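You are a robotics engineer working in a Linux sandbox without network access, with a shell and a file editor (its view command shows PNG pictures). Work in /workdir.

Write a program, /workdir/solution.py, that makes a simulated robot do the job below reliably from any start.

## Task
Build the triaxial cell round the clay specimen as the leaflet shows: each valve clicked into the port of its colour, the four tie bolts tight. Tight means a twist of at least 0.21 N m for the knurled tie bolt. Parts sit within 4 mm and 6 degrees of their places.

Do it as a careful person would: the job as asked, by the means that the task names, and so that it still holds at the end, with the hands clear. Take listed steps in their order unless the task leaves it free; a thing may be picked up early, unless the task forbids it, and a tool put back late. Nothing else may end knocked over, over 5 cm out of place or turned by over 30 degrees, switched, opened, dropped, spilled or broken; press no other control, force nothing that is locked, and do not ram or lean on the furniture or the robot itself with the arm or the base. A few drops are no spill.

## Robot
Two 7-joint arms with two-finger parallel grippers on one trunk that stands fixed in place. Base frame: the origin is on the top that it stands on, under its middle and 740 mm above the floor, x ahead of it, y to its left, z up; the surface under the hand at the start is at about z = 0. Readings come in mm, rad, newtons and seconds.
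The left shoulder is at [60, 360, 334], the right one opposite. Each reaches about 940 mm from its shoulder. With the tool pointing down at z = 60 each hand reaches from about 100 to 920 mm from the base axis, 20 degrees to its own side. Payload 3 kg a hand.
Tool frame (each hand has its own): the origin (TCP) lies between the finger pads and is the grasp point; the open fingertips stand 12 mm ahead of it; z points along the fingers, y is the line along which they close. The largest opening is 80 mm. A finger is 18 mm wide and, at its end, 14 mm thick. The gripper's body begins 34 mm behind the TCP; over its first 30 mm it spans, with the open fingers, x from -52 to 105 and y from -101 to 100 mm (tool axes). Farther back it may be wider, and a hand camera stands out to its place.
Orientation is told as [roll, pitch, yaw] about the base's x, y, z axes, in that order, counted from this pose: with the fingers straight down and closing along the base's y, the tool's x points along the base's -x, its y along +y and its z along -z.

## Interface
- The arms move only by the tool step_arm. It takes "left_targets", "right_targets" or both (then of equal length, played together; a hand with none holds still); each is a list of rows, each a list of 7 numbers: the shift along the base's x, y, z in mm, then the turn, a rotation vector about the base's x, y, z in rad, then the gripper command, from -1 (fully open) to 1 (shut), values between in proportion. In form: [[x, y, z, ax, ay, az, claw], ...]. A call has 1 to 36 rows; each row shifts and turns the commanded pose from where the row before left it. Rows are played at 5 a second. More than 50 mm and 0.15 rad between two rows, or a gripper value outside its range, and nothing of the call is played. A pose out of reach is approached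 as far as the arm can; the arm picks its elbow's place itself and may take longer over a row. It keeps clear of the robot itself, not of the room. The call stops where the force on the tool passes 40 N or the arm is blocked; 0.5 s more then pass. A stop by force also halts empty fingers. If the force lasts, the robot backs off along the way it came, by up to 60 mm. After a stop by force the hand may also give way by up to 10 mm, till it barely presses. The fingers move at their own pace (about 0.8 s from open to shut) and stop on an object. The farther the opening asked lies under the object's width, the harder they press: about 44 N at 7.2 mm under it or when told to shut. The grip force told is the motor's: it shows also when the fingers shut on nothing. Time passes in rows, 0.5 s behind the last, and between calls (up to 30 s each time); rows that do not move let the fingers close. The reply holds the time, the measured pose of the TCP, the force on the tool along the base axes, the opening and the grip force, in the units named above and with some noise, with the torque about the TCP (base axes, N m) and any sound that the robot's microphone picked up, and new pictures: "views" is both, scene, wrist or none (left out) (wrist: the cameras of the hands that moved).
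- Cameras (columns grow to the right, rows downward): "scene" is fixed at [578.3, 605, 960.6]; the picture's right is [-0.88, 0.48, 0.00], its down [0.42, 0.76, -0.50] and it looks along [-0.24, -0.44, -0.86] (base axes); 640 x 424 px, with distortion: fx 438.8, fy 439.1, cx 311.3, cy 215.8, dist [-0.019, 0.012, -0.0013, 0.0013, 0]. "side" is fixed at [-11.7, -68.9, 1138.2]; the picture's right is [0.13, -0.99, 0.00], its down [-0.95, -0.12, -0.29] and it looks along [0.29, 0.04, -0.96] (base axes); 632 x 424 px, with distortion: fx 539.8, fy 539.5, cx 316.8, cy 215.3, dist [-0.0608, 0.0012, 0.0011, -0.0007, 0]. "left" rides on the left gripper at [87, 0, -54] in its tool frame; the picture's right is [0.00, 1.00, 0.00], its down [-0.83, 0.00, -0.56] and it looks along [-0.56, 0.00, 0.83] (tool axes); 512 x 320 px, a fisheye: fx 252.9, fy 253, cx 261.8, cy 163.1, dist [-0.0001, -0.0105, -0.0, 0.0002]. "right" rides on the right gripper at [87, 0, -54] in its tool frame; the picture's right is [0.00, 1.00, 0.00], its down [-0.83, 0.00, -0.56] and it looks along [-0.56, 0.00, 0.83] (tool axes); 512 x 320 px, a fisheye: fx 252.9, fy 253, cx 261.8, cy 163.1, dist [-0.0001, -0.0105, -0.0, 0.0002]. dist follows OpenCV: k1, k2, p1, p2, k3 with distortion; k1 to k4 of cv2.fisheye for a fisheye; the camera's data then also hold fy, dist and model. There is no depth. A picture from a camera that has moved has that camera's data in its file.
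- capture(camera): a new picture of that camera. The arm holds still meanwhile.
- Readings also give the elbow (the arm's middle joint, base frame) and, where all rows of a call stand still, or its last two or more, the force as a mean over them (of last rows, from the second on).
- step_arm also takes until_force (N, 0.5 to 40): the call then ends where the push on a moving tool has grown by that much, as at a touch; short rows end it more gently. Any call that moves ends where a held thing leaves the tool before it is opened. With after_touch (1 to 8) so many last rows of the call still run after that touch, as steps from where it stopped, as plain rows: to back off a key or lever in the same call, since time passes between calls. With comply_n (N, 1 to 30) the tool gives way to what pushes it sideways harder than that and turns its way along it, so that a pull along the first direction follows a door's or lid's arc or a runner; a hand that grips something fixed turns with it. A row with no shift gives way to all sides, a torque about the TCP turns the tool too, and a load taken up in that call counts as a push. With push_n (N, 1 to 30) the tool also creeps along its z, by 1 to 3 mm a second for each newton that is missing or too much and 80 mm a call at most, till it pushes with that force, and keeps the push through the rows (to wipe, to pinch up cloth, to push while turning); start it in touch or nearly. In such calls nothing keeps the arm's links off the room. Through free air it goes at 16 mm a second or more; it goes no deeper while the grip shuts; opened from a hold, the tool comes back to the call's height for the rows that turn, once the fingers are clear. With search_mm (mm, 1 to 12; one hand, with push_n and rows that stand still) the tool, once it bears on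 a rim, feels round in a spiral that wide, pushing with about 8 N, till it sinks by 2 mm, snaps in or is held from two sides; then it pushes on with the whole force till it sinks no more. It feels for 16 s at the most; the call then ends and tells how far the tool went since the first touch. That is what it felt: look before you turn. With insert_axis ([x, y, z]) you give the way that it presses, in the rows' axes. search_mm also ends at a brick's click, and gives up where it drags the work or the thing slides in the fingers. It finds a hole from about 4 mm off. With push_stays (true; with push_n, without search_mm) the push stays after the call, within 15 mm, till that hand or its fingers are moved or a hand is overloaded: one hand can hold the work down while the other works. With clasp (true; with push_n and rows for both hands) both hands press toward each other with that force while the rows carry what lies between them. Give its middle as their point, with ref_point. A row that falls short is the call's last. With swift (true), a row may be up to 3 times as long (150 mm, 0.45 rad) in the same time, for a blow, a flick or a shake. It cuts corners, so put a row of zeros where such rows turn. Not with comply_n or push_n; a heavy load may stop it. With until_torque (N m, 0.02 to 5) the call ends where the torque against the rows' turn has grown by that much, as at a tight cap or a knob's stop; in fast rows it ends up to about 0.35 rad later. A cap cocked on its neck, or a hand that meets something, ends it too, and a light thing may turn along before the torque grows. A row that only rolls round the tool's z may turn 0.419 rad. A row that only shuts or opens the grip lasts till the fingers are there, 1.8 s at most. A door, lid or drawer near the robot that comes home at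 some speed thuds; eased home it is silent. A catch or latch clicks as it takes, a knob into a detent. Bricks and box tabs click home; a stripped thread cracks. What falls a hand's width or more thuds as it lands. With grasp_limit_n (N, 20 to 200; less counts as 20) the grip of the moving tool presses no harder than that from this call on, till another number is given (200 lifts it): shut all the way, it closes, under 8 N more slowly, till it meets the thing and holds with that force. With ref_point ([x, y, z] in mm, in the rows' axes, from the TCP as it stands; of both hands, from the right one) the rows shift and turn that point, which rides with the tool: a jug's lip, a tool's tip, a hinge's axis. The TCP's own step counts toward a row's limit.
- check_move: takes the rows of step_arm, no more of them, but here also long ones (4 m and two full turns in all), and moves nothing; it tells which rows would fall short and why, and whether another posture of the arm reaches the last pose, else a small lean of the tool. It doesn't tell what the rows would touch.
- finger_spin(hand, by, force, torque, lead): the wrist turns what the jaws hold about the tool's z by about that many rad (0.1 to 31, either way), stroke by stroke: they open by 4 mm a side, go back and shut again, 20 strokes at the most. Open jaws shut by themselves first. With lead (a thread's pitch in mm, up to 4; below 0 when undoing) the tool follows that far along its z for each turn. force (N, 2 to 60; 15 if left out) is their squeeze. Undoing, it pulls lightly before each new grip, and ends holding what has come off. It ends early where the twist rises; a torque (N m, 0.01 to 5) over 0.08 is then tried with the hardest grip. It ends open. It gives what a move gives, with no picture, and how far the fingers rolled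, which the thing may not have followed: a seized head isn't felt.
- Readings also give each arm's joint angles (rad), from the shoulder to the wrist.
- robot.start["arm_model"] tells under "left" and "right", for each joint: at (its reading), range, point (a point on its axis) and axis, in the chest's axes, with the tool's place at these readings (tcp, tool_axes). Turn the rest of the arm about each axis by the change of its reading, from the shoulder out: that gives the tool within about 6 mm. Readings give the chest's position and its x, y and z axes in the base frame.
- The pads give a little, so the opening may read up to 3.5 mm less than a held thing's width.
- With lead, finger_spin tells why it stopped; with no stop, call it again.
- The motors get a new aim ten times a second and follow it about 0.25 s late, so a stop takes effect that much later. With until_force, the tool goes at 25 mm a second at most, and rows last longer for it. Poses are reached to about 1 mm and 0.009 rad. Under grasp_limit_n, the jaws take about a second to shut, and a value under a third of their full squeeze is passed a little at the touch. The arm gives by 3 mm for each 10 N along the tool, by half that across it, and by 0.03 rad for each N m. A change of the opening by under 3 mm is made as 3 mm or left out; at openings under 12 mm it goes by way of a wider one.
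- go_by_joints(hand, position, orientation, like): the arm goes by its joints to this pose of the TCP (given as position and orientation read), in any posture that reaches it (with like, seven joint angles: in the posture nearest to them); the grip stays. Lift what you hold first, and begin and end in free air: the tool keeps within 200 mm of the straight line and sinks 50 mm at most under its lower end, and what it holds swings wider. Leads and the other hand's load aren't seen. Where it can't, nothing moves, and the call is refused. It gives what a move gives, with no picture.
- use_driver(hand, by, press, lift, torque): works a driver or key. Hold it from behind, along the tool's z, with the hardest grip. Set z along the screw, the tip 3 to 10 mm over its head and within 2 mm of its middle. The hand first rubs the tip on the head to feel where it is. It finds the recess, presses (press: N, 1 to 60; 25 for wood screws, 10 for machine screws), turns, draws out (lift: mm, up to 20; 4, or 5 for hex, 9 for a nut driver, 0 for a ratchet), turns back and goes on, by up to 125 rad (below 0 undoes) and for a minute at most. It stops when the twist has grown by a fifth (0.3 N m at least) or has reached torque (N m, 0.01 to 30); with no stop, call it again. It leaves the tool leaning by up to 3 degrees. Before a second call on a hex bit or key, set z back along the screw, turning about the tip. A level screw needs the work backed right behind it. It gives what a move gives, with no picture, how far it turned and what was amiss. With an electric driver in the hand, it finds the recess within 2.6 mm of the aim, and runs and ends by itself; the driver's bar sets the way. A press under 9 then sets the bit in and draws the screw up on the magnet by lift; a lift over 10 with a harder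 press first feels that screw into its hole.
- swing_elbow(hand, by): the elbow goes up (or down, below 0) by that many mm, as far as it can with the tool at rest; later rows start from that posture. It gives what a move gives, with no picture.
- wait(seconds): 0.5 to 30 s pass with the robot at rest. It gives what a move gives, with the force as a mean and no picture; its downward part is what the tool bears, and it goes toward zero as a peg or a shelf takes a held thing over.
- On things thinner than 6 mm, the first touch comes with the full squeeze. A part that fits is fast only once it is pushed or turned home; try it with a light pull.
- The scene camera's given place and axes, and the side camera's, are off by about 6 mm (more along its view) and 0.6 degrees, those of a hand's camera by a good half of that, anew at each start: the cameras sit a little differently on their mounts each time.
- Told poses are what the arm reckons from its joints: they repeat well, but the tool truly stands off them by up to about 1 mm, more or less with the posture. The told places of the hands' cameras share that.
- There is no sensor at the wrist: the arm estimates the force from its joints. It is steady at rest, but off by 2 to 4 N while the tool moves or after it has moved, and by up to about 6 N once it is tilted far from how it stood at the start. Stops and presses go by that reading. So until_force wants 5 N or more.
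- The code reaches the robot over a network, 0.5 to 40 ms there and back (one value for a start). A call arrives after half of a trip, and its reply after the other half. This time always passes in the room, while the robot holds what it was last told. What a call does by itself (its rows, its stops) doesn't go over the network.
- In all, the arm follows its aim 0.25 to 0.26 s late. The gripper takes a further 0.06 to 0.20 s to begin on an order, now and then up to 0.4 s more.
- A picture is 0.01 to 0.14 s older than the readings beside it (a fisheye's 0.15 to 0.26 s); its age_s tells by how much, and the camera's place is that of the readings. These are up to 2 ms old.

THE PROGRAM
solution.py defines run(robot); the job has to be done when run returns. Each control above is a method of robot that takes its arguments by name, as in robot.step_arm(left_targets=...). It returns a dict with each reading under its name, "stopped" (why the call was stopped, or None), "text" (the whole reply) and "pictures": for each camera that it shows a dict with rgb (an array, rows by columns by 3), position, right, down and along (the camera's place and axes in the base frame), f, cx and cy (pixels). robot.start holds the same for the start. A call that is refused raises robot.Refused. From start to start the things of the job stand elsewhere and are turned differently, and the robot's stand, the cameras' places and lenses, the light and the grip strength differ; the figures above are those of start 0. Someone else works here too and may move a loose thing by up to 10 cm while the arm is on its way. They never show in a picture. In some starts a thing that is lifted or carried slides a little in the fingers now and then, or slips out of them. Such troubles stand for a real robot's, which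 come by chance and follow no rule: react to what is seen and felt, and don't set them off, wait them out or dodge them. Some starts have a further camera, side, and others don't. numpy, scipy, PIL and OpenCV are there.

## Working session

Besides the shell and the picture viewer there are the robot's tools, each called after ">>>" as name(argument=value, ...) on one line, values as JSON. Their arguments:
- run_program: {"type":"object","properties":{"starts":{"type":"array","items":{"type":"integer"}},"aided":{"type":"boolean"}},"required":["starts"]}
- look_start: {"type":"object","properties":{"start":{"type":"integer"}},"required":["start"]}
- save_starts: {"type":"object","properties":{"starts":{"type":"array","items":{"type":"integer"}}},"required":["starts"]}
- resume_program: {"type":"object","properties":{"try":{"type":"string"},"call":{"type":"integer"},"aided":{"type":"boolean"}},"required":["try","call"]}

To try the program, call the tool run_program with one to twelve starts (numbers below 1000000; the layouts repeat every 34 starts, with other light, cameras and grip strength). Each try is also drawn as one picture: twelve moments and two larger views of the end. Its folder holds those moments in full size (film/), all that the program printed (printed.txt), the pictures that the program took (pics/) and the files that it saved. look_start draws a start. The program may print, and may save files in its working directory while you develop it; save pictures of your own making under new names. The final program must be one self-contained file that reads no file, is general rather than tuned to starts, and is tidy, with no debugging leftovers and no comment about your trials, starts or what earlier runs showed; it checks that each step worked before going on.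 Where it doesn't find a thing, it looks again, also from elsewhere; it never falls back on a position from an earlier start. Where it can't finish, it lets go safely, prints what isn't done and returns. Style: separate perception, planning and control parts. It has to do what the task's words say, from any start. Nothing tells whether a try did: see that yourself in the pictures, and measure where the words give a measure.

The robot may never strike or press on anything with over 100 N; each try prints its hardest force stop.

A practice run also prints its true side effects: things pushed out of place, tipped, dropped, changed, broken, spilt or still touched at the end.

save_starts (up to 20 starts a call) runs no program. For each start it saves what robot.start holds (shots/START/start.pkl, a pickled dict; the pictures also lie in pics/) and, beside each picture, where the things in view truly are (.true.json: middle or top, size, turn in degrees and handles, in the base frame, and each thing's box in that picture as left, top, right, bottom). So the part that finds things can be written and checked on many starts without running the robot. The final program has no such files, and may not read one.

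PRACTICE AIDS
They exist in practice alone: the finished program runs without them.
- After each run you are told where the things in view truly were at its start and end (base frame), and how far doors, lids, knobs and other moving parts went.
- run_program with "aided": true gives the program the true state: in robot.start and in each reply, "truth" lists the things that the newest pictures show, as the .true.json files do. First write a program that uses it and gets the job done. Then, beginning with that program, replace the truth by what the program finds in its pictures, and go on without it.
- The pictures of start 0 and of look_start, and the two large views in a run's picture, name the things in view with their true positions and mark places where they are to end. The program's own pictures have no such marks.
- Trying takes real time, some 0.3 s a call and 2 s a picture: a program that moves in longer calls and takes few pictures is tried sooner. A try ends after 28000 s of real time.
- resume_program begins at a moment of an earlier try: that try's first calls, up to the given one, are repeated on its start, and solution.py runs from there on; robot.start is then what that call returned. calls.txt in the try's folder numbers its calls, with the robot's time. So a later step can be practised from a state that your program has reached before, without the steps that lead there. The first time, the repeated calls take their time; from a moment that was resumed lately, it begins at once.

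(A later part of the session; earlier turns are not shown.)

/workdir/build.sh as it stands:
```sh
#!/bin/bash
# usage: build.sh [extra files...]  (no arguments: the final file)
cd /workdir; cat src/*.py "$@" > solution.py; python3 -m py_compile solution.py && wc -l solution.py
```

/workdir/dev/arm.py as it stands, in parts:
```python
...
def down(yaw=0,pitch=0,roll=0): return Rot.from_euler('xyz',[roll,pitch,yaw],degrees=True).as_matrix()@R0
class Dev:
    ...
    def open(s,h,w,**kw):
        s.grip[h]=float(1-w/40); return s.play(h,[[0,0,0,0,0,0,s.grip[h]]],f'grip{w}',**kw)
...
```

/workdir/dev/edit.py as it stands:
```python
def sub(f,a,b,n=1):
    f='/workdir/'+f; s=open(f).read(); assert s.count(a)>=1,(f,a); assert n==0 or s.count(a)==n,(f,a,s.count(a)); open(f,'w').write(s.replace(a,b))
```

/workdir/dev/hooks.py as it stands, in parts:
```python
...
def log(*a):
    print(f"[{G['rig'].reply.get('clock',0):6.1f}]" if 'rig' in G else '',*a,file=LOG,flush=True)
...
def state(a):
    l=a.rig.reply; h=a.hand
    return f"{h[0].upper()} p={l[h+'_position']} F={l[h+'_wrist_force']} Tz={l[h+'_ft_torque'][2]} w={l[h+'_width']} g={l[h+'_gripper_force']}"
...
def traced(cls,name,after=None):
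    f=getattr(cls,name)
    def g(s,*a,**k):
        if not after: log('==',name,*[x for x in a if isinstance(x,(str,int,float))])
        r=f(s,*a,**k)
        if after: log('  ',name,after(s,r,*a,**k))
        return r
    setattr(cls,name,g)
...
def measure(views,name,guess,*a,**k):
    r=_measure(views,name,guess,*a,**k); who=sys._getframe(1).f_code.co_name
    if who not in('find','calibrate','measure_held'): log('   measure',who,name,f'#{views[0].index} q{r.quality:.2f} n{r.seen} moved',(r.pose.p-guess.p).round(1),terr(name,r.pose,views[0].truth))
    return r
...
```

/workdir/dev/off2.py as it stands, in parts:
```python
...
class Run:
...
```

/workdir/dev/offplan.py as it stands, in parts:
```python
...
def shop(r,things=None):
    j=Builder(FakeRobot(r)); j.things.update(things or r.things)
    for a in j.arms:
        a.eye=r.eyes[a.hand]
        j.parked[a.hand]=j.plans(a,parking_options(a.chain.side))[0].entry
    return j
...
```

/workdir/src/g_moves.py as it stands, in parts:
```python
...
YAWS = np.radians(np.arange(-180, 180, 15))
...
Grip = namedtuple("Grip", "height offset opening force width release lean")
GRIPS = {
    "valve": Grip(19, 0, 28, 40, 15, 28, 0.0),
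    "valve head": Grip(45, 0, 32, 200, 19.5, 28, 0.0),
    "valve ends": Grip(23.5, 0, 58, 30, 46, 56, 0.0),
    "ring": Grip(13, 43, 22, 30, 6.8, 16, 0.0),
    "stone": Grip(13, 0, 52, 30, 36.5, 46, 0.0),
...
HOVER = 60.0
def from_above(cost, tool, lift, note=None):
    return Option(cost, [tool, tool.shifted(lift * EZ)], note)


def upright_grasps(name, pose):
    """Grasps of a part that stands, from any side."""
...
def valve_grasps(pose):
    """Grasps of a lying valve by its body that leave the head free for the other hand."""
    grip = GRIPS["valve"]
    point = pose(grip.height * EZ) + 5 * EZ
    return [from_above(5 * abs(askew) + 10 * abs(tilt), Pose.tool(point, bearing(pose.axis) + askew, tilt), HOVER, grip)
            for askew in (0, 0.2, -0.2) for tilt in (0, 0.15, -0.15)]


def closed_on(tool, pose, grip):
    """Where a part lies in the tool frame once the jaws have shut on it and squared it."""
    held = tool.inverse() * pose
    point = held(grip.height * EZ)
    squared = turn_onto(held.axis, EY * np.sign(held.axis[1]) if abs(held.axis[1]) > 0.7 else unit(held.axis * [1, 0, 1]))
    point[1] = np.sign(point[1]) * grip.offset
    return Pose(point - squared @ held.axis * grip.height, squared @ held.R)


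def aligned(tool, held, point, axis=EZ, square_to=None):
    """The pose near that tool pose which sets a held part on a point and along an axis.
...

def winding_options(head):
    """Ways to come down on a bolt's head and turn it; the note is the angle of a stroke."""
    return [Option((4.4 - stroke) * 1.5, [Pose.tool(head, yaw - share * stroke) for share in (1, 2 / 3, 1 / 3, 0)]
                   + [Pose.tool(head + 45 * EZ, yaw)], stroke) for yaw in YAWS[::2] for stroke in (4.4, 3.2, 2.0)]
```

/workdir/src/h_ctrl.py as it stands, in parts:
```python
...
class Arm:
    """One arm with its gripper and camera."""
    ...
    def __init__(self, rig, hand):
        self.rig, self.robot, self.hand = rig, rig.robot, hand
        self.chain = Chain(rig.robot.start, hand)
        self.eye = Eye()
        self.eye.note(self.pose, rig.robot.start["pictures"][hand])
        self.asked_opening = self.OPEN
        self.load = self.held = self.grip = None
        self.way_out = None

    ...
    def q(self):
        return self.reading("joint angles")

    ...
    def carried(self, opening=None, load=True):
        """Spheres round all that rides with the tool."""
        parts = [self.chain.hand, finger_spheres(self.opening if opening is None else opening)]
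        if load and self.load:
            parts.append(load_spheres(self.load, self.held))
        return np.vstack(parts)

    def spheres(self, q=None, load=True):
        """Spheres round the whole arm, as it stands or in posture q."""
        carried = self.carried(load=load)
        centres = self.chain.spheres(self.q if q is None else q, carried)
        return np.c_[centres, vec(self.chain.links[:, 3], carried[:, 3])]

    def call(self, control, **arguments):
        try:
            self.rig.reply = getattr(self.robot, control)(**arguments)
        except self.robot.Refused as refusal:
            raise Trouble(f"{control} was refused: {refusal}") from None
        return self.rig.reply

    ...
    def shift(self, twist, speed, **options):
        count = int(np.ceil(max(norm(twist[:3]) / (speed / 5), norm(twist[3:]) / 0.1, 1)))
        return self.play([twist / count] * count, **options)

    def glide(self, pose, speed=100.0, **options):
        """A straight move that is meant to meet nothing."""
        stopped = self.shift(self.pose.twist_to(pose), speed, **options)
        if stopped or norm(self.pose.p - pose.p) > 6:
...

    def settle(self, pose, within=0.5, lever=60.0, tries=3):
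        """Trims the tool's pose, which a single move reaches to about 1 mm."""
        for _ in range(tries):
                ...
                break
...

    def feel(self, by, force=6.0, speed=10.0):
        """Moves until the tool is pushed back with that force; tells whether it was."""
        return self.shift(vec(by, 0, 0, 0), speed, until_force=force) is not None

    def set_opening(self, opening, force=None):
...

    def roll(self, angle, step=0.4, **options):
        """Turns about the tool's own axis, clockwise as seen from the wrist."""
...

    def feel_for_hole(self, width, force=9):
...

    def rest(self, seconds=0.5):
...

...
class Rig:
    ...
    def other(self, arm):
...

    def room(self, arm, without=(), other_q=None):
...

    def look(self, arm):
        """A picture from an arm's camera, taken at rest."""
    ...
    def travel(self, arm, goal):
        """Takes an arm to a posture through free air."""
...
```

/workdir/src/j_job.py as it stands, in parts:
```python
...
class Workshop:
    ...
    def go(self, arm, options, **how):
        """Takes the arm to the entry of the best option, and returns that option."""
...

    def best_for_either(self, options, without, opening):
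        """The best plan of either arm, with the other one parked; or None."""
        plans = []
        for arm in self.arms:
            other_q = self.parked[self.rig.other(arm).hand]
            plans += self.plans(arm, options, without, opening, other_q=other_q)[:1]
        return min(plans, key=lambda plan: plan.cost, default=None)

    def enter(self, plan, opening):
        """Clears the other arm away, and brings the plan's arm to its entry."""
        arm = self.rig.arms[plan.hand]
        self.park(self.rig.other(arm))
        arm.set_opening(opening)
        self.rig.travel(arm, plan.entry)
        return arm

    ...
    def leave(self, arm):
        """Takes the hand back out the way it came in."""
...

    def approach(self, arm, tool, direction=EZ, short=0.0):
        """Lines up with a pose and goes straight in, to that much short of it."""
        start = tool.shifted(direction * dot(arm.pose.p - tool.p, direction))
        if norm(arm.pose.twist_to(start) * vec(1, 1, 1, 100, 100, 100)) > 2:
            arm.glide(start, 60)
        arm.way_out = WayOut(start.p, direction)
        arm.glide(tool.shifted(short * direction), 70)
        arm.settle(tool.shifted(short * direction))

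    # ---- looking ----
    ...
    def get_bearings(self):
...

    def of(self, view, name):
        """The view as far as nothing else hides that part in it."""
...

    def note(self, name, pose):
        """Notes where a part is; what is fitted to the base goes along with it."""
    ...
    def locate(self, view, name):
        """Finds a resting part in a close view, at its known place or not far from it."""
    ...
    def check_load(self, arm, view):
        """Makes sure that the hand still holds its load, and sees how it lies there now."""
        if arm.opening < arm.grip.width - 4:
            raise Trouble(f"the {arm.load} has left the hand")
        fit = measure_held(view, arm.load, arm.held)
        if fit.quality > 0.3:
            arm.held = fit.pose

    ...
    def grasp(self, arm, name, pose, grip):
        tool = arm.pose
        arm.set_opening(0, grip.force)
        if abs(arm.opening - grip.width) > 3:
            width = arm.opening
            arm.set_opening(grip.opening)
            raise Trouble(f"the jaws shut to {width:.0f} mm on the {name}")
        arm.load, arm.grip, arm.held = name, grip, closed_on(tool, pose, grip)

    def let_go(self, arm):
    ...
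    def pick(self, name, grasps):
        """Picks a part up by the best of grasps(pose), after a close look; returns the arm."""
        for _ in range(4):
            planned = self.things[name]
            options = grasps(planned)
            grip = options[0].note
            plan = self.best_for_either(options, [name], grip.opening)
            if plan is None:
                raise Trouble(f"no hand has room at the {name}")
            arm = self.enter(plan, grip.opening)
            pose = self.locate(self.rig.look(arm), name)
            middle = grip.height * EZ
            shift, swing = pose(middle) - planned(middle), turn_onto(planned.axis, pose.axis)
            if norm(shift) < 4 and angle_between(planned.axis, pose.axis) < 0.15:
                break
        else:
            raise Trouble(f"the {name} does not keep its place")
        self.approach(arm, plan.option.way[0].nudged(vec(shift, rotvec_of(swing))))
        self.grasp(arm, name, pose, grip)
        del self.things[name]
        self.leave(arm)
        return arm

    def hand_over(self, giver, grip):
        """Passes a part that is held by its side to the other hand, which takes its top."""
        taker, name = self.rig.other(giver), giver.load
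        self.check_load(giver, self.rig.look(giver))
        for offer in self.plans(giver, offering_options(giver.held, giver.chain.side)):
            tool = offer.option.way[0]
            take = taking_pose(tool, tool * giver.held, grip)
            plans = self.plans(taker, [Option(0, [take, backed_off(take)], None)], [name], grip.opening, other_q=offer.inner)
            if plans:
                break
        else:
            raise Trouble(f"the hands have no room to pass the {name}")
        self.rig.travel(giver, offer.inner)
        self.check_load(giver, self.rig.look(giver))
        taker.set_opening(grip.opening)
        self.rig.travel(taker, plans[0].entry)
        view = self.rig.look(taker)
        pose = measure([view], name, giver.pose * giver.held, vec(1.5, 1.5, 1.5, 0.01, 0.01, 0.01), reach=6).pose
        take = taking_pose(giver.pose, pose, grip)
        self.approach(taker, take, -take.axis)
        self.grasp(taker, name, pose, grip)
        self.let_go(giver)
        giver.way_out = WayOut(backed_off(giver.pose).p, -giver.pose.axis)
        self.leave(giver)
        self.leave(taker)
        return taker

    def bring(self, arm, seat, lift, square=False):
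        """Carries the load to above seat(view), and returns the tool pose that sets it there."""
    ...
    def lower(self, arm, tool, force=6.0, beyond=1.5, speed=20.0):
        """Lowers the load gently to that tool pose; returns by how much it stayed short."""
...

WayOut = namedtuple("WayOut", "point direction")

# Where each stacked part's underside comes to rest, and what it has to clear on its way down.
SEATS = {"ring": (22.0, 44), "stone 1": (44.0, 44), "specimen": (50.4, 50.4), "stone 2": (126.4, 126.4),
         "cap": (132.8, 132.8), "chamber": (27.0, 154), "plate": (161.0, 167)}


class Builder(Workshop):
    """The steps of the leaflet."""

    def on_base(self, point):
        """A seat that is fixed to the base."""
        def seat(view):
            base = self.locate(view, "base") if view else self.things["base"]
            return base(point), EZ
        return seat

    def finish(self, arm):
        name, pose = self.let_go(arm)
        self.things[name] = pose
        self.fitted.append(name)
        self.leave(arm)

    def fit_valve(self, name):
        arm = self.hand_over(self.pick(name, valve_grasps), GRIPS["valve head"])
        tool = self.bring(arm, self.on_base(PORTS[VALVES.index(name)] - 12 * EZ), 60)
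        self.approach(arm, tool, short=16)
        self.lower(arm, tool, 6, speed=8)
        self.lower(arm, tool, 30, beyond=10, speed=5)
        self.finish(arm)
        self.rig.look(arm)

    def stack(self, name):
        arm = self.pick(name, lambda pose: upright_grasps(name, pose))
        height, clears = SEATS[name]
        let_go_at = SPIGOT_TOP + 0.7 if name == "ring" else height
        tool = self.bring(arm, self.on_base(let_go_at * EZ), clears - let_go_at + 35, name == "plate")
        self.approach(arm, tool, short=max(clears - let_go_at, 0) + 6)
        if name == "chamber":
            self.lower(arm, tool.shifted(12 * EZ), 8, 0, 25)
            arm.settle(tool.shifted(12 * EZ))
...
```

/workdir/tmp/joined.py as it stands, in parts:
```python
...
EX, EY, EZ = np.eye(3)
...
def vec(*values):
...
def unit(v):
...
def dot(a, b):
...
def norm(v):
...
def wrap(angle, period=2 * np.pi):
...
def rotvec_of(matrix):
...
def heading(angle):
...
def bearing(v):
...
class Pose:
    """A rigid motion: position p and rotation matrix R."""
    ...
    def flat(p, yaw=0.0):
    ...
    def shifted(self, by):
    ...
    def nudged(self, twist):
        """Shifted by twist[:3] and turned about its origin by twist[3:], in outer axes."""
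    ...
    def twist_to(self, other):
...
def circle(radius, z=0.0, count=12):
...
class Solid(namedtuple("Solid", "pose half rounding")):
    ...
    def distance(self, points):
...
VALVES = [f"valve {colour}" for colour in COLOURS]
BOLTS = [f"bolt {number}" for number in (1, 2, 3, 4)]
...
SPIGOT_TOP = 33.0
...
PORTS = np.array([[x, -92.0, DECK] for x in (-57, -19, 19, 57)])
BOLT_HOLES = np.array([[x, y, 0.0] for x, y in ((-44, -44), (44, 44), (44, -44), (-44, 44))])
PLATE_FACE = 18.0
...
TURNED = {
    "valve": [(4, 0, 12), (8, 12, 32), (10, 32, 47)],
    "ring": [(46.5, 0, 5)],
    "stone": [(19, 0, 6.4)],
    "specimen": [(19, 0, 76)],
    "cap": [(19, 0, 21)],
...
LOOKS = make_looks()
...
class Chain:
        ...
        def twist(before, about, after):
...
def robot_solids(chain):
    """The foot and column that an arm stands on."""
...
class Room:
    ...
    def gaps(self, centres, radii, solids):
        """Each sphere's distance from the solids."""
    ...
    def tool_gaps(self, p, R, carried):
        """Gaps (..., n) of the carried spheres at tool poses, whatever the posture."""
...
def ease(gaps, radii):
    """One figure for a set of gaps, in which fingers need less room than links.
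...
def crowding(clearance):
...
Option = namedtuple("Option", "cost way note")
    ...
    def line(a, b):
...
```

View /workdir/tmp/sheet.jpg

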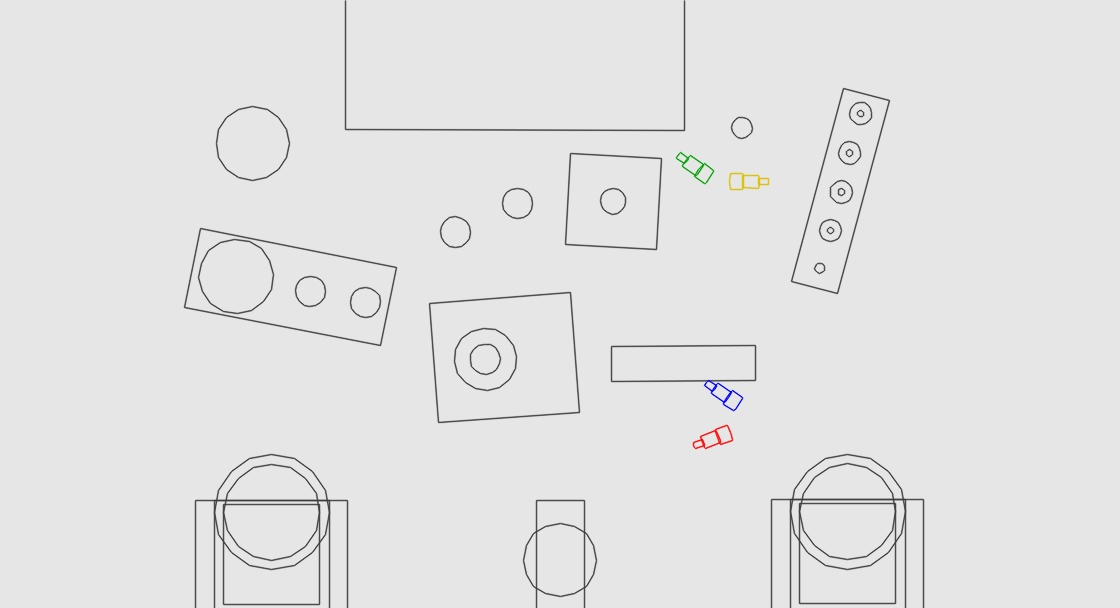

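```bash
cd /workdir && python3 - <<'E'
import sys; sys.path.insert(0,'/workdir/dev')
from edit import sub
sub('src/g_moves.py','''    "valve ends": Grip(23.5, 0, 58, 30, 46, 56, 0.0),\n''','')
sub('src/g_moves.py','def closed_on(','''def pinches(pose):
    """Any grasps of a lying valve that will do for taking it out of a tight corner."""
    rim = [np.linspace([0, -r, z], [0, r, z], 21) for r, *ends in TURNED["valve"] for z in ends]
    rim += [np.linspace([0, s * r, a], [0, s * r, b], 21) for r, a, b in TURNED["valve"] for s in (1, -1)]
    rim = np.vstack(rim) @ [np.zeros(3), np.cross(EZ, pose.axis), pose.axis] + pose.p
    options = []
    for askew in np.radians(np.arange(0, 360, 10)):
        yaw = bearing(pose.axis) + askew
        x, y = rim @ heading(yaw), rim @ heading(yaw + np.pi / 2)
        for middle in np.arange(x.min() + 2, x.max(), 2.0):
            pad, swept = np.abs(x - middle) < 8, np.abs(x - middle) < 11
            low, high = y[swept].min(), y[swept].max()
            first, second = x[pad & (y < y[pad].min() + 0.6)], x[pad & (y > y[pad].max() - 0.6)]
            skew = max(first.min() - second.max(), second.min() - first.max(), 0) / np.ptp(y[pad])
            off_side = abs(wrap(askew, np.pi))
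            if (skew < 0.35 and np.ptp(y[pad]) > 40) or (off_side < 0.55 and np.ptp(y[pad]) > 14):
                point = middle * heading(yaw) + (low + high) / 2 * heading(yaw + np.pi / 2) + (pose(23.5 * EZ)[2] + 5) * EZ
                opening = 6 * np.ceil((high - low + 5) / 6)
                grip = Grip(dot(point - pose.p, pose.axis), 0, opening, 30, None, opening + 3, 0)
                cost = 5 * abs(wrap(askew, np.pi / 2)) + abs(middle - pose(26 * EZ) @ heading(yaw)) / 8
                options += [from_above(cost + 6 * abs(tilt), Pose.tool(point + 3 * abs(tilt) * EZ, yaw, tilt), HOVER, grip)
                            for tilt in (0, 0.35, -0.35)]
    return options


def free_spots(room, tool, held, carried):
    """Ways to lay a valve down again, where it can be taken by its body with room to spare."""
    shifts = np.vstack([circle(distance, 0, 16) for distance in (25, 50, 80, 120, 170)])
    twists = [vec(shift, 0, 0, yaw) for shift in shifts for yaw in (0, 0.8, -0.8, 1.6, -1.6, 3.0)]
    tools = [tool.nudged(twist) for twist in twists]
    retakes = [valve_grasps(t * held)[0].way[0] for t in tools]
    p, R = np.array([t.p for t in retakes]), np.array([t.R for t in retakes])
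    clear = room.gaps(np.array([(t * held)(23.5 * EZ) for t in tools]), 0, room.solids + room.own)
    cost = crowding(ease(room.tool_gaps(p, R, carried) - 6, carried[:, 3])) + np.maximum(55 - clear, 0) / 4
    return [from_above(c + norm(twist[:3]) / 60 + abs(twist[5]) / 2, t, HOVER) for c, twist, t in zip(cost, twists, tools)
            if np.isfinite(c) and 90 < t.p[0] < max(tool.p[0], 500) and abs(t.p[1]) < max(abs(tool.p[1]), 400)]


def closed_on(''')
sub('src/h_ctrl.py','''    def feel(self''','''    def heard(self):
        """The sounds that came with the last call."""
        return " ".join(line for line in self.rig.reply["text"].splitlines() if line.startswith("heard"))

    def feel(self''')
s=open('/workdir/src/j_job.py').read()
a=s.index('    def best_for_either'); b=s.index('    def enter(')
s=s[:a]+'''    def best_for_either(self, options, name):
        """The best plan of either arm for grasping a part, with the other arm parked; or None."""
        plans = []
        for arm, opening in itertools.product(self.arms, sorted({option.note.opening for option in options})):
            group = [option for option in options if option.note.opening == opening]
            plans += self.plans(arm, group, [name], opening, other_q=self.parked[self.rig.other(arm).hand])[:1]
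        return min(plans, key=lambda plan: plan.cost, default=None)

'''+s[b:]
s=s.replace('def enter(self, plan, opening):','def enter(self, plan):').replace('''        arm.set_opening(opening)
        self.rig.travel(arm, plan.entry)
        return arm''','''        arm.set_opening(plan.option.note.opening)
        self.rig.travel(arm, plan.entry)
        return arm''')
s=s.replace('''        arm.glide(tool.shifted(short * direction), 70)
        arm.settle(tool.shifted(short * direction))
''','''        if dot(arm.pose.p - tool.p, direction) > short + guarded + 3:
            arm.glide(tool.shifted((short + guarded) * direction), 70)
        if guarded:
            arm.settle(tool.shifted((short + guarded) * direction))
            arm.glide(tool.shifted(short * direction), 25, until_force=9)
        arm.settle(tool.shifted(short * direction))
''').replace('direction=EZ, short=0.0):','direction=EZ, short=0.0, guarded=0.0):').replace('to that much short of it."""','to that much short of it; the guarded end goes by feel."""')
s=s.replace('if arm.opening < arm.grip.width - 4:','if arm.opening < 0.5 * arm.grip.width:')
s=s.replace('if abs(arm.opening - grip.width) > 3:','if abs(arm.opening - grip.width) > 3 if grip.width else arm.opening < 5:')
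s=s.replace('arm.load, arm.grip, arm.held = name, grip, closed_on','arm.load, arm.grip, arm.held = name, grip._replace(width=arm.opening), closed_on')
s=s.replace('''            options = grasps(planned)
            grip = options[0].note
            plan = self.best_for_either(options, [name], grip.opening)
''','''            plan = self.best_for_either(grasps(planned), name)
''').replace('arm = self.enter(plan, grip.opening)','arm, grip = self.enter(plan), plan.option.note')
s=s.replace('rotvec_of(swing))))\n','rotvec_of(swing))), guarded=26)\n')
s=s.replace('''        self.approach(taker, take, -take.axis)''','''        self.approach(taker, take, -take.axis, guarded=18)''')
a=s.index('WayOut = namedtuple')
s=s[:a]+'''WayOut = namedtuple("WayOut", "point direction")

# Where each stacked part's underside comes to rest, and what it has to clear on its way down.
SEATS = {"ring": (22.0, 44), "stone 1": (44.0, 44), "specimen": (50.4, 50.4), "stone 2": (126.4, 126.4),
         "cap": (132.8, 132.8), "chamber": (27.0, 154), "plate": (161.0, 167)}
PITCH = 1.25
IN_PLACE = vec(3, 3, 0.3, 0, 0, 0.05)


class Builder(Workshop):
    """The steps of the leaflet."""

    def refit(self, view, name):
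        """The pose of the base or of a part on it, brought up to date if there is a view."""
        if view:
            self.locate(view, "base")
            if name != "base":
                fit = measure([self.of(view, name)], name, self.things[name], IN_PLACE)
                if fit.quality > 0.4:
                    self.things[name] = fit.pose
        return self.things[name]

    def seat_on(self, name, point):
        return lambda view: (self.refit(view, name)(point), EZ)

    def finish(self, arm, height):
        name, pose = self.let_go(arm)
        self.things[name] = Pose.flat(vec(pose.p[:2], height), pose.yaw)
        self.fitted.append(name)
        self.leave(arm)
        self.refit(self.rig.look(arm), name)

    def free_valve(self, name):
        """Moves a valve from a tight corner to an open spot."""
        arm = self.pick(name, pinches)
        tool = arm.pose.shifted(-(HOVER - 0.5) * EZ)
        spots = free_spots(self.rig.room(arm), tool, arm.held, arm.carried(GRIPS["valve"].opening, load=False))
        tool = self.go(arm, spots, opening=arm.grip.release, load=False).way[0]
        self.approach(arm, tool, short=8)
        self.lower(arm, tool, beyond=0)
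        name, pose = self.let_go(arm)
        self.things[name] = LOOKS[name].rest.shifted(0)
        self.things[name] = Pose.flat(pose(23.5 * EZ) * [1, 1, 0], bearing(pose.axis)) * LOOKS[name].rest
        self.leave(arm)
        self.locate(self.rig.look(arm), name)

    def fit_valve(self, name):
        for _ in range(3):
            plan = self.best_for_either(valve_grasps(self.things[name]), name)
            if plan and plan.cost < 7:
                break
            self.free_valve(name)
        arm = self.hand_over(self.pick(name, valve_grasps), GRIPS["valve head"])
        tool = self.bring(arm, self.seat_on("base", PORTS[VALVES.index(name)] - 11 * EZ), 60)
        self.approach(arm, tool, short=16)
        self.lower(arm, tool, 6, speed=8)
        for _ in range(8):
            arm.shift(vec(0, 0, -2, 0, 0, 0), 10)
            arm.log_state()
            if arm.heard():
                break
        self.finish(arm, 11)

    def stack(self, name):
        arm = self.pick(name, lambda pose: upright_grasps(name, pose))
        height, clears = SEATS[name]
        let_go_at = SPIGOT_TOP + 0.7 if name == "ring" else height
        seat = self.seat_on("chamber", 134 * EZ) if name == "plate" else self.seat_on("base", let_go_at * EZ)
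        tool = self.bring(arm, seat, clears - let_go_at + 35, name == "plate")
        self.approach(arm, tool, short=max(clears - let_go_at, 0) + 6)
        if name == "chamber":
            self.lower(arm, tool.shifted(12 * EZ), 8, 0, 25)
            arm.settle(tool.shifted(12 * EZ))
        self.lower(arm, tool, beyond=0 if name == "ring" else 1.5, speed=8)
        self.finish(arm, height)

    def bolt_seat(self, hole):
        """The line through a threaded hole of the base and the plate's hole above it."""
        def seat(view):
            above = self.refit(view, "plate")(BOLT_HOLES + PLATE_FACE * EZ)
            thread = self.things["base"](hole + 19.3 * EZ)
            return thread, unit(above[norm(above - thread).argmin()] - thread)
        return seat

    def insert(self, arm, seat, depth):
        """Brings a rod's end to just above a mouth that lies depth above its seat, and then in."""
        tool = self.bring(arm, seat, depth + 35)
        self.approach(arm, tool, tool.R @ arm.held.axis, depth + 6)
        view = self.rig.look(arm)
        self.check_load(arm, view)
        point, axis = seat(view)
        tool = aligned(tool, arm.held, point, axis)
        arm.settle(tool.shifted((depth + 6) * axis), 0.3)
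        short = self.lower(arm, tool.shifted((depth - 10) * axis), 6, 0, 8)
        if short:
            arm.feel_for_hole(3)
        return tool

    def insert_bolt(self, name, hole):
        arm = self.pick(name, lambda pose: upright_grasps(name, pose))
        tool = self.insert(arm, self.bolt_seat(hole), 160)
        self.lower(arm, tool.shifted(10 * EZ), 10, 0, 25)
        self.lower(arm, tool, 6, 1.0, 6)
        self.finish(arm, 19.3)

    def wind(self, name, turns, force, step, torque=None):
        """Screws a bolt down by so many turns or until the torque; returns the angle that it took."""
        grip = GRIPS["bolt"]
        head = self.things[name](grip.height * EZ)
        plan = self.best_for_either(winding_options(head, (4.4, 3.2, 2.0) if turns > 1 else (2.0,)), name)
        arm, stroke = self.enter(plan), plan.option.note.angle
        tool = plan.option.way[-2].shifted(self.refit(self.rig.look(arm), name)(grip.height * EZ) - head)
        self.approach(arm, tool, guarded=22)
        done = 0.0
        while True:
            arm.set_opening(0, force)
            start = arm.pose
            stopped = arm.roll(min(stroke, turns * 2 * np.pi - done), step, **({"until_torque": torque} if torque else {}))
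            angle = (start.yaw - arm.pose.yaw + 0.1) % (2 * np.pi) - 0.1
            if torque:
                arm.rest()
                arm.log_state()
            arm.set_opening(grip.release)
            done += angle
            sunk = -PITCH * angle / (2 * np.pi) * EZ
            tool, self.things[name] = tool.shifted(sunk), self.things[name].shifted(sunk)
            if stopped or done > turns * 2 * np.pi - 0.2:
                break
            arm.roll(-angle)
            arm.settle(tool)
        self.leave(arm)
        return done

    def fit_piston(self):
        arm = self.pick("piston", lambda pose: upright_grasps("piston", pose))
        tool = self.insert(arm, self.seat_on("plate", -14 * EZ), 60)
        self.lower(arm, tool.shifted(10 * EZ), 8, 0, 25)
        self.lower(arm, tool, 5, 5, 4)
        self.finish(arm, (arm.pose * arm.held).p[2])

    def fit_anvil(self):
        arm = self.pick("anvil", lambda pose: upright_grasps("anvil", pose))
        top = self.things["piston"].p[2] + 115 - self.things["plate"].p[2]
        tool = self.bring(arm, self.seat_on("plate", (top - 6.5) * EZ), 40)
        self.approach(arm, tool, short=12)
        self.lower(arm, tool, 5, 1, 5)
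        self.finish(arm, tool(arm.held.p)[2])


def run(robot):
    job = Builder(robot)
    job.get_bearings()
    for name in VALVES:
        job.fit_valve(name)
    for name in SEATS:
        job.stack(name)
    for name, hole in zip(BOLTS, BOLT_HOLES):
        job.insert_bolt(name, hole)
    for turns, force, step, torque in ((4.8, 20, 0.4, None), (3, 200, 0.12, 0.15), (1, 200, 0.06, 0.3), (1, 200, 0.06, 0.3)):
        for name in BOLTS:
            job.wind(name, turns, force, step, torque)
    job.fit_piston()
    job.fit_anvil()
'''
s=s.replace("        self.things[name] = LOOKS[name].rest.shifted(0)\n","")
open('/workdir/src/j_job.py','w').write(s)
s=open('/workdir/src/g_moves.py').read()
a=s.index('def winding_options')
s=s[:a]+'''Stroke = namedtuple("Stroke", "angle opening")


def winding_options(head, angles):
    """Ways to come down on a bolt's head and to turn it by strokes."""
    options = []
    for yaw, angle in itertools.product(YAWS[::2], angles):
        way = [Pose.tool(head, yaw - share * angle) for share in (1, 2 / 3, 1 / 3, 0)] + [Pose.tool(head + 45 * EZ, yaw)]
        options.append(Option(1.5 * (max(angles) - angle), way, Stroke(angle, GRIPS["bolt"].release)))
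    return options


'''
open('/workdir/src/g_moves.py','w').write(s)
E
cat > tmp/x.py <<'E'
for n in('fit_valve','free_valve','stack','hand_over','insert_bolt','wind','fit_piston','fit_anvil'): traced(Builder,n)
traced(Builder,'wind',lambda s,r,*a,**k:f'angle {r:.2f}')
Arm.log_state=lambda a: log('    state',state(a),[(t['centre'],t['yaw']) for t in a.rig.reply.get('truth') or [] if t['name'].startswith('knur')])
E
cat > dev/t_pinch.py <<'E'
from offplan import *
import sys,time
r=Run(sys.argv[1]); j=shop(r,r.view(28).things if len(r.S)>28 else None)
for n in VALVES:
    t=time.time(); p=j.best_for_either(valve_grasps(j.things[n]),n); t1=time.time()
    o=pinches(j.things[n]); t2=time.time(); q=j.best_for_either(o,n); t3=time.time()
    print(n,p and (p.hand,round(p.cost,1)),'| pinch',len(o),q and (q.hand,round(q.cost,1),round(q.option.cost,1),np.round(q.option.note[:3],0),np.degrees(wrap(bearing(-q.option.way[0].R[:,0])-bearing(j.things[n].axis))).round()),f'{t1-t:.1f} {t2-t1:.1f} {t3-t2:.1f}')
    if q:
        a=j.rig.arms[q.hand]; tool=q.option.way[0]; held=closed_on(tool,j.things[n],q.option.note); t=time.time()
        sp=free_spots(j.rig.room(a,[n]),tool,held,a.carried(28,False)); pl=j.plans(a,sp,[n],q.option.note.release,other_q=j.parked[j.rig.other(a).hand]); print('    ',len(sp),pl[0].cost,tool.twist_to(pl[0].option.way[0]),time.time()-t)
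E
./build.sh dev/hooks.py tmp/x.py; cd dev; python3 t_pinch.py 018*;  python3 t_pinch.py 017*
```

```text
1934 solution.py
valve red ('left', np.float64(0.5)) | pinch 1293 ('left', np.float64(0.5), np.float64(0.0), array([27.,  0., 30.]), np.float64(0.0)) 0.3 0.1 2.7
     154 0.8879984838884724 [ 0. 25.  0.  0.  0.  0.] 0.30243539810180664
valve blue None | pinch 1293 ('left', np.float64(6.4), np.float64(5.0), array([46.,  0., 30.]), np.float64(150.0)) 0.0 0.1 1.5
     73 2.644002944632273 [110.87  45.92   0.     0.     0.     0.  ] 0.2651798725128174
valve green ('left', np.float64(0.7)) | pinch 1293 ('right', np.float64(0.5), np.float64(0.1), array([27.,  0., 30.]), np.float64(-180.0)) 0.2 0.1 2.4
     56 3.0197180149503953 [-110.87  -45.92    0.      0.      0.      0.  ] 0.3867368698120117
valve yellow ('right', np.float64(3.1)) | pinch 1293 ('left', np.float64(0.6), np.float64(0.1), array([27.,  0., 30.]), np.float64(-180.0)) 0.1 0.1 2.3
     52 2.0370192987685534 [-56.57  56.57   0.     0.     0.     0.  ] 0.2620084285736084
valve red None | pinch 1293 ('left', np.float64(2.2), np.float64(1.6), array([39.,  0., 30.]), np.float64(-180.0)) 0.0 0.1 2.4
     120 2.402648190430213 [-35.36  35.36   0.     0.     0.     0.8 ] 0.5127367973327637
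valve blue None | pinch 1293 ('right', np.float64(6.5), np.float64(2.1), array([24.,  0., 54.]), np.float64(90.0)) 0.0 0.1 1.8
     36 5.147606600856373 [ 45.92 110.87   0.     0.     0.     1.6 ] 0.2848014831542969
valve green None | pinch 1293 ('right', np.float64(6.2), np.float64(4.6), array([ 3.,  0., 24.]), np.float64(160.0)) 0.0 0.1 2.3
     90 1.8617294629326677 [19.13 46.19  0.    0.    0.    0.  ] 0.3340275287628174
valve yellow None | pinch 1293 ('left', np.float64(3.8), np.float64(1.8), array([26.,  0., 54.]), np.float64(-80.0)) 0.0 0.1 1.4
     135 1.2899359507403003 [ 35.36 -35.36   0.     0.     0.     0.  ] 0.3121321201324463
```

>>> run_program(starts=[28,46], aided=true)

```text
start 28: the program ran to its end; ended at 260 s after 156 calls; force stops 0; side effects: none; picture: runs/019_start28/film.png
truly, at the start (base frame, mm): cell base middle [253.0, 69.0, 22.0], turned 4.0 degrees; porous stone middle [336.0, 312.0, 20.0], turned -101.0 degrees; porous stone middle [322.0, 243.0, 20.0], turned -101.0 degrees; clay specimen middle [410.0, 130.0, 38.0], turned 143.0 degrees; specimen top cap middle [446.0, 53.0, 11.0], turned -131.0 degrees; seal ring middle [354.0, 405.0, 20.0], turned -101.0 degrees; clear chamber middle [519.0, 383.0, 70.0], turned 89.0 degrees; top plate middle [448.0, -67.0, 23.0], turned -93.0 degrees; loading piston middle [363.0, -325.0, 64.0], turned -105.0 degrees; piston anvil middle [540.0, -227.0, 11.0], turned -155.0 degrees; red valve middle [152.0, -191.0, 9.0], turned -177.0 degrees; blue valve middle [205.0, -203.0, 9.0], turned -11.0 degrees; green valve middle [491.0, -168.0, 9.0], turned -29.0 degrees; yellow valve middle [472.0, -237.0, 9.0], turned -16.0 degrees; knurled tie bolt middle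 [411.0, -338.0, 102.0], turned -105.0 degrees; knurled tie bolt middle [460.0, -351.0, 102.0], turned -105.0 degrees
truly, at the end (base frame, mm): cell base middle [253.0, 69.0, 22.0], turned 4.0 degrees; porous stone middle [336.0, 312.0, 20.0], turned -101.0 degrees; porous stone middle [322.0, 243.0, 20.0], turned -101.0 degrees; clay specimen middle [410.0, 130.0, 38.0], turned 143.0 degrees; specimen top cap middle [446.0, 53.0, 11.0], turned -131.0 degrees; seal ring middle [354.0, 405.0, 20.0], turned -101.0 degrees; clear chamber middle [519.0, 383.0, 70.0], turned 89.0 degrees; top plate middle [448.0, -67.0, 23.0], turned -93.0 degrees; loading piston middle [363.0, -325.0, 64.0], turned -105.0 degrees; piston anvil middle [540.0, -227.0, 11.0], turned -155.0 degrees; red valve middle [201.0, -3.0, 36.0], turned -167.0 degrees; blue valve middle [205.0, -203.0, 9.0], turned -11.0 degrees; green valve middle [491.0, -168.0, 9.0], turned -29.0 degrees; yellow valve middle [472.0, -237.0, 9.0], turned -16.0 degrees; knurled tie bolt middle [411.0, -338.0, 102.0], turned -105.0 degrees; knurled tie bolt middle [460.0, -351.0, 102.0], turned -105.0 degrees

start 46: the program ran to its end; ended at 232 s after 131 calls; force stops 0; side effects: none; picture: runs/019_start46/film.png
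truly, at the start (base frame, mm): cell base middle [369.0, 27.0, 22.0], turned -91.0 degrees; porous stone middle [233.0, 267.0, 20.0], turned -79.0 degrees; porous stone middle [246.0, 198.0, 20.0], turned -79.0 degrees; clay specimen middle [341.0, 146.0, 38.0], turned -85.0 degrees; specimen top cap middle [431.0, 350.0, 11.0], turned -98.0 degrees; seal ring middle [215.0, 360.0, 20.0], turned -79.0 degrees; clear chamber middle [473.0, 244.0, 70.0], turned -93.0 degrees; top plate middle [430.0, -195.0, 23.0], turned -120.0 degrees; loading piston middle [308.0, -412.0, 64.0], turned -75.0 degrees; piston anvil middle [280.0, -210.0, 11.0], turned -136.0 degrees; red valve middle [259.0, 9.0, 9.0], turned 40.0 degrees; blue valve middle [177.0, -386.0, 9.0], turned -2.0 degrees; green valve middle [169.0, 1.0, 9.0], turned -157.0 degrees; yellow valve middle [196.0, -75.0, 9.0], turned 165.0 degrees; knurled tie bolt middle [357.0, -399.0, 102.0], turned -75.0 degrees; knurled tie bolt middle [405.0, -386.0, 102.0], turned -75.0 degrees
truly, at the end (base frame, mm): cell base middle [369.0, 27.0, 22.0], turned -91.0 degrees; porous stone middle [233.0, 267.0, 20.0], turned -79.0 degrees; porous stone middle [246.0, 198.0, 20.0], turned -79.0 degrees; clay specimen middle [341.0, 146.0, 38.0], turned -85.0 degrees; specimen top cap middle [431.0, 350.0, 11.0], turned -98.0 degrees; seal ring middle [215.0, 360.0, 20.0], turned -79.0 degrees; clear chamber middle [473.0, 244.0, 70.0], turned -93.0 degrees; top plate middle [430.0, -195.0, 23.0], turned -120.0 degrees; loading piston middle [308.0, -412.0, 64.0], turned -75.0 degrees; piston anvil middle [280.0, -210.0, 11.0], turned -136.0 degrees; red valve middle [299.0, -99.0, 24.0], turned 133.0 degrees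; blue valve middle [177.0, -386.0, 9.0], turned -2.0 degrees; green valve middle [169.0, 1.0, 9.0], turned -157.0 degrees; yellow valve middle [196.0, -75.0, 9.0], turned 165.0 degrees; knurled tie bolt middle [357.0, -399.0, 102.0], turned -75.0 degrees; knurled tie bolt middle [405.0, -386.0, 102.0], turned -75.0 degrees
```

```bash
cd /workdir; for d in runs/019*; do echo $d; wc -l $d/log.txt; tail -22 $d/log.txt | cut -c1-220; done
```

```text
runs/019_start28
86 runs/019_start28/log.txt
    arm, grip = self.enter(plan), plan.option.note
                ~~~~~~~~~~^^^^^^
  File "solution.py", line 1505, in enter
    self.rig.travel(arm, plan.entry)
    ~~~~~~~~~~~~~~~^^^^^^^^^^^^^^^^^
  File "solution.py", line 1455, in travel
    arm.go_to_posture(leg)
    ~~~~~~~~~~~~~~~~~^^^^^
  File "solution.py", line 1410, in go_to_posture
    return self.go_to_posture(q)
           ~~~~~~~~~~~~~~~~~~^^^
  File "solution.py", line 1410, in go_to_posture
    return self.go_to_posture(q)
           ~~~~~~~~~~~~~~~~~~^^^
  File "solution.py", line 1408, in go_to_posture
    return self.glide(pose)
           ~~~~~~~~~~^^^^^^
  File "solution.py", line 1366, in glide
    raise Trouble(f"the {self.hand} hand did not arrive: {stopped or 'out of reach'}")
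<run_path>.Trouble: the left hand did not arrive: out of reach

[ 260.1] real 210 cpu 67
runs/019_start46
38 runs/019_start46/log.txt
[ 230.9] == hand_over
[ 231.9] Traceback (most recent call last):
  File "solution.py", line 1883, in run
    try: _run(robot)
         ~~~~^^^^^^^
  File "solution.py", line 1843, in run
    job.fit_valve(name)
    ~~~~~~~~~~~~~^^^^^^
  File "solution.py", line 1913, in g
    r=f(s,*a,**k)
  File "solution.py", line 1742, in fit_valve
    arm = self.hand_over(self.pick(name, valve_grasps), GRIPS["valve head"])
  File "solution.py", line 1913, in g
    r=f(s,*a,**k)
  File "solution.py", line 1643, in hand_over
    self.check_load(giver, self.rig.look(giver))
    ~~~~~~~~~~~~~~~^^^^^^^^^^^^^^^^^^^^^^^^^^^^^
  File "solution.py", line 1597, in check_load
    raise Trouble(f"the {arm.load} has left the hand")
<run_path>.Trouble: the valve red has left the hand

[ 231.9] real 189 cpu 68
```

```bash
cd /workdir; sed -n 10,60p runs/019_start28/log.txt | cut -c1-330 | grep -v '^  '; echo; sed -n 3,22p runs/019_start46/log.txt | cut -c1-260; tail -5 runs/019_start28/calls.txt | cut -c1-300;  tail -8 runs/019_start46/calls.txt | cut -c1-200; cd dev; python3 sheet.py 019_start46 "range(28,32)" 2 1.0
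```

```text
[ 205.9]    held valve red #29 q0.76 n55 moved [ 0.16  0.   -1.24  0.    2.38 -0.01] err [-0.4  0.7 -0.2] tilt 87.4/85 before err [-0.4  0.6 -0.4] tilt 85.0/85
[ 209.9]    held valve red #30 q0.76 n55 moved [ 0.03  0.02 -0.02 -0.   -0.5  -0.01] err [0.1 0.8 0.4] tilt 61.0/59 before err [0.1 0.7 0.2] tilt 61.5/59
[ 216.8]    measure hand_over valve red #31 q0.00 n7 moved [0. 0. 0.] err [0.1 1.  0.4] tilt 61.0/59
[ 220.2]     step_arm {'until_force': 9} R p=[330.1, -39.3, 321.6] F=[3.4, -1.4, 1.4] Tz=0.09 w=32.0 g=0.1 
[ 221.3]     step_arm {'grasp_limit_n': 200} R p=[330.3, -39.4, 321.6] F=[3.8, -1.7, 1.4] Tz=0.07 w=18.6 g=37.8 
[ 234.7]    held valve red #32 q0.82 n70 moved [ 0.12  0.25 -0.51 -0.04 -1.07 -0.  ] err [ 1.1  0.4 -0.2] tilt 1.1/2 before err [ 0.5  0.7 -0.7] tilt 0.1/2
[ 234.7]    measure locate base #32 q0.97 n294 moved [0.6 0.6 0. ] err [ 0.6  0.8 -0. ] tilt 0.0/0 yaw 0.7
[ 238.9]     step_arm {'until_force': 6} R p=[201.7, -2.5, 63.1] F=[-0.4, 0.3, 2.5] Tz=0.07 w=18.6 g=37.9 @ 8 (right hand): touch
[ 239.6]     state R p=[201.8, -2.4, 62.9] F=[-0.8, -0.7, 6.2] Tz=0.07 w=18.6 g=38.0 [([411.0, -338.0, 102.0], -105.0), ([460.0, -351.0, 102.0], -105.0)]
[ 240.3]     state R p=[201.8, -2.2, 60.9] F=[-0.5, -0.7, 7.0] Tz=-0.03 w=18.6 g=38.0 [([411.0, -338.0, 102.0], -105.0), ([460.0, -351.0, 102.0], -105.0)]
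[ 241.1]     state R p=[201.7, -2.3, 60.3] F=[0.2, -3.0, 10.5] Tz=-0.13 w=18.6 g=38.2 [([411.0, -338.0, 102.0], -105.0), ([460.0, -351.0, 102.0], -105.0)]
[ 241.8]     state R p=[201.9, -2.3, 59.7] F=[-1.0, -1.9, 13.6] Tz=-0.07 w=18.6 g=38.6 [([411.0, -338.0, 102.0], -105.0), ([460.0, -351.0, 102.0], -105.0)]
[ 242.5]     step_arm {} R p=[202.1, -2.3, 56.8] F=[-0.5, -0.2, 10.2] Tz=-0.01 w=18.6 g=37.9 heard: snap
[ 242.5]     state R p=[202.1, -2.3, 56.8] F=[-0.5, -0.2, 10.2] Tz=-0.01 w=18.6 g=37.9 [([411.0, -338.0, 102.0], -105.0), ([460.0, -351.0, 102.0], -105.0)]
[ 246.2]    measure locate base #33 q0.99 n261 moved [-0.1 -0.2  0. ] err [ 0.4  0.6 -0. ] tilt 0.0/0 yaw 0.7
[ 246.2]    measure refit valve red #33 q0.75 n89 moved [-0.6 -0.1 -0.1] err [ 0.8  0.4 -1.6] tilt 0.0/0
[ 246.2] == fit_valve valve blue
[ 246.2]    best_for_either None
[ 246.2] == free_valve valve blue
[ 246.2]    best_for_either left cost 5.9 own 4.9
[ 256.9]    refused go_by_joints was refused: it found no way there; nothing moved
[ 257.9]    refused go_by_joints was refused: it found no way there; nothing moved
[ 258.8]    refused go_by_joints was refused: it found no way there; nothing moved
[ 260.1]     step_arm {} L p=[238.1, -190.8, 80.0] F=[-0.4, 0.3, 0.0] Tz=0.04 w=53.6 g=0.0 left hand out of reach, approached as far as the arm can: row 4 (row 4: the arm would meet the other arm; short by 16.0 mm and 0.035 rad)
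[ 260.1] Traceback (most recent call last):
<run_path>.Trouble: go_by_joints was refused: it found no way there; nothing moved

During handling of the above exception, another exception occurred:

Traceback (most recent call last):

[ 168.9] == fit_valve valve red
[ 168.9]    best_for_either None
[ 168.9] == free_valve valve red
[ 168.9]    best_for_either left cost 2.2 own 1.8
[ 203.3]    measure locate valve red #28 q0.69 n123 moved [-0.1 -1.6  0. ] err [ 1.4 -0.5 -0. ] tilt 85.0/85
[ 206.9]     step_arm {'until_force': 9} L p=[246.2, 17.0, 14.2] F=[-0.3, 1.2, 0.1] Tz=0.23 w=29.7 g=0.0 
[ 209.4]     step_arm {'grasp_limit_n': 30} L p=[246.2, 17.3, 14.2] F=[0.5, 0.1, 0.3] Tz=0.24 w=18.5 g=29.9 
[ 218.0]     step_arm {'until_force': 6.0} L p=[292.2, -93.0, 14.8] F=[0.0, -0.9, 0.1] Tz=0.18 w=18.5 g=29.3 
[ 221.4]    measure locate valve red #29 q0.59 n150 moved [-0.   0.5  0. ] err [ 1.2 -0.6  0. ] tilt 85.0/85
[ 221.4]    best_for_either left cost 0.1 own 0.0
[ 221.4]    best_for_either left cost 0.1 own 0.0
[ 224.9]    measure locate valve red #30 q0.60 n138 moved [ 0.  -0.6  0. ] err [ 1.3 -1.1  0. ] tilt 85.0/85
[ 228.5]     step_arm {'until_force': 9} L p=[309.9, -105.2, 13.7] F=[0.6, -0.7, 0.3] Tz=0.26 w=28.6 g=0.0 
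[ 229.6]     step_arm {'grasp_limit_n': 40} L p=[309.8, -105.3, 13.8] F=[0.5, -0.7, 0.4] Tz=0.26 w=14.7 g=38.1 
[ 230.9] == hand_over
[ 231.9] Traceback (most recent call last):
  File "solution.py", line 1883, in run
    try: _run(robot)
         ~~~~^^^^^^^
  File "solution.py", line 1843, in run
149 255.6 s go_by_joints
150 256.9 s go_by_joints
151 257.9 s go_by_joints
152 258.8 s go_by_joints
153 260.1 s step_arm
124 224.9 s capture
125 226.1 s step_arm
126 226.8 s step_arm
127 228.5 s step_arm
128 229.6 s step_arm
129 230.9 s step_arm
130 231.9 s wait
131 231.9 s capture
```

View /workdir/tmp/sheet.jpg

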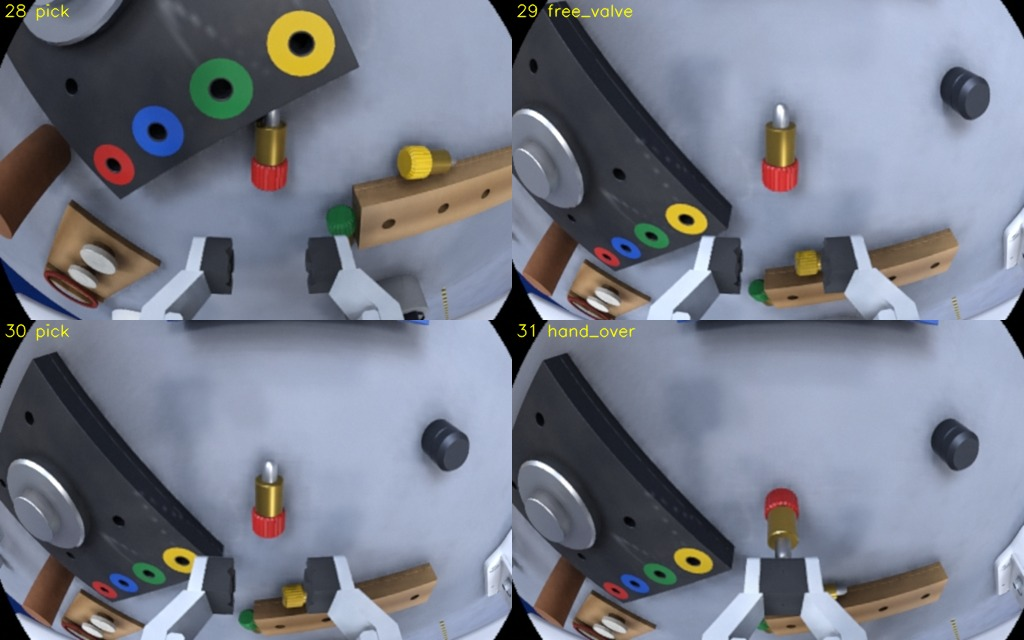

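```bash
cd /workdir/dev; ls ../runs/019_start28 ../runs/019_start28/film | head -30; cat > ../tmp/y.py <<'E'
def run(robot):
    j=Builder(robot); L,R=j.arms
    log(L.q,R.q,L.pose.p,L.pose.R,R.pose.p,robot.start['left_elbow'],robot.start['right_elbow'])
    a,b=L.spheres(),R.spheres(); D=cdist(a[:,:3],b[:,:3])-a[:,3:]-b[:,3]
    for k in np.argsort(D.min(1))[:6]: log(k,len(L.chain.links),a[k],b[D[k].argmin()],D[k].argmin(),D[k].min())
    for s in robot_solids(R.chain): d=s.distance(a[:,:3])-a[:,3]; log(d.min(),a[d.argmin()])
    for d in ((-10,0,0),(0,-10,0),(10,0,0),(0,10,0),(0,0,-10),(0,0,10)):
        r=robot.check_move(left_targets=[[*d,0,0,0,0]]*5); log(d,r['text'][:330].replace('\n',' | '))
    log([k for k in r])
E
cd ..; sed -i 's/self.eye.note(self.pose, rig.robot.start\["pictures"\]\[hand\])/if hand in rig.robot.start["pictures"]:\n            self.eye.note(self.pose, rig.robot.start["pictures"][hand])/' src/h_ctrl.py; ./build.sh dev/hooks.py tmp/y.py
```

```text
../runs/019_start28:
calls.txt
end.pkl
film
film.png
log.txt
pics
printed.txt
shots.pkl
solution.py
start.pkl

../runs/019_start28/film:
00_0s.png
01_12s.png
02_29s.png
03_73s.png
04_89s.png
05_101s.png
06_124s.png
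07_140s.png
08_157s.png
09_205s.png
10_240s.png
11_260s.png
1941 solution.py
```

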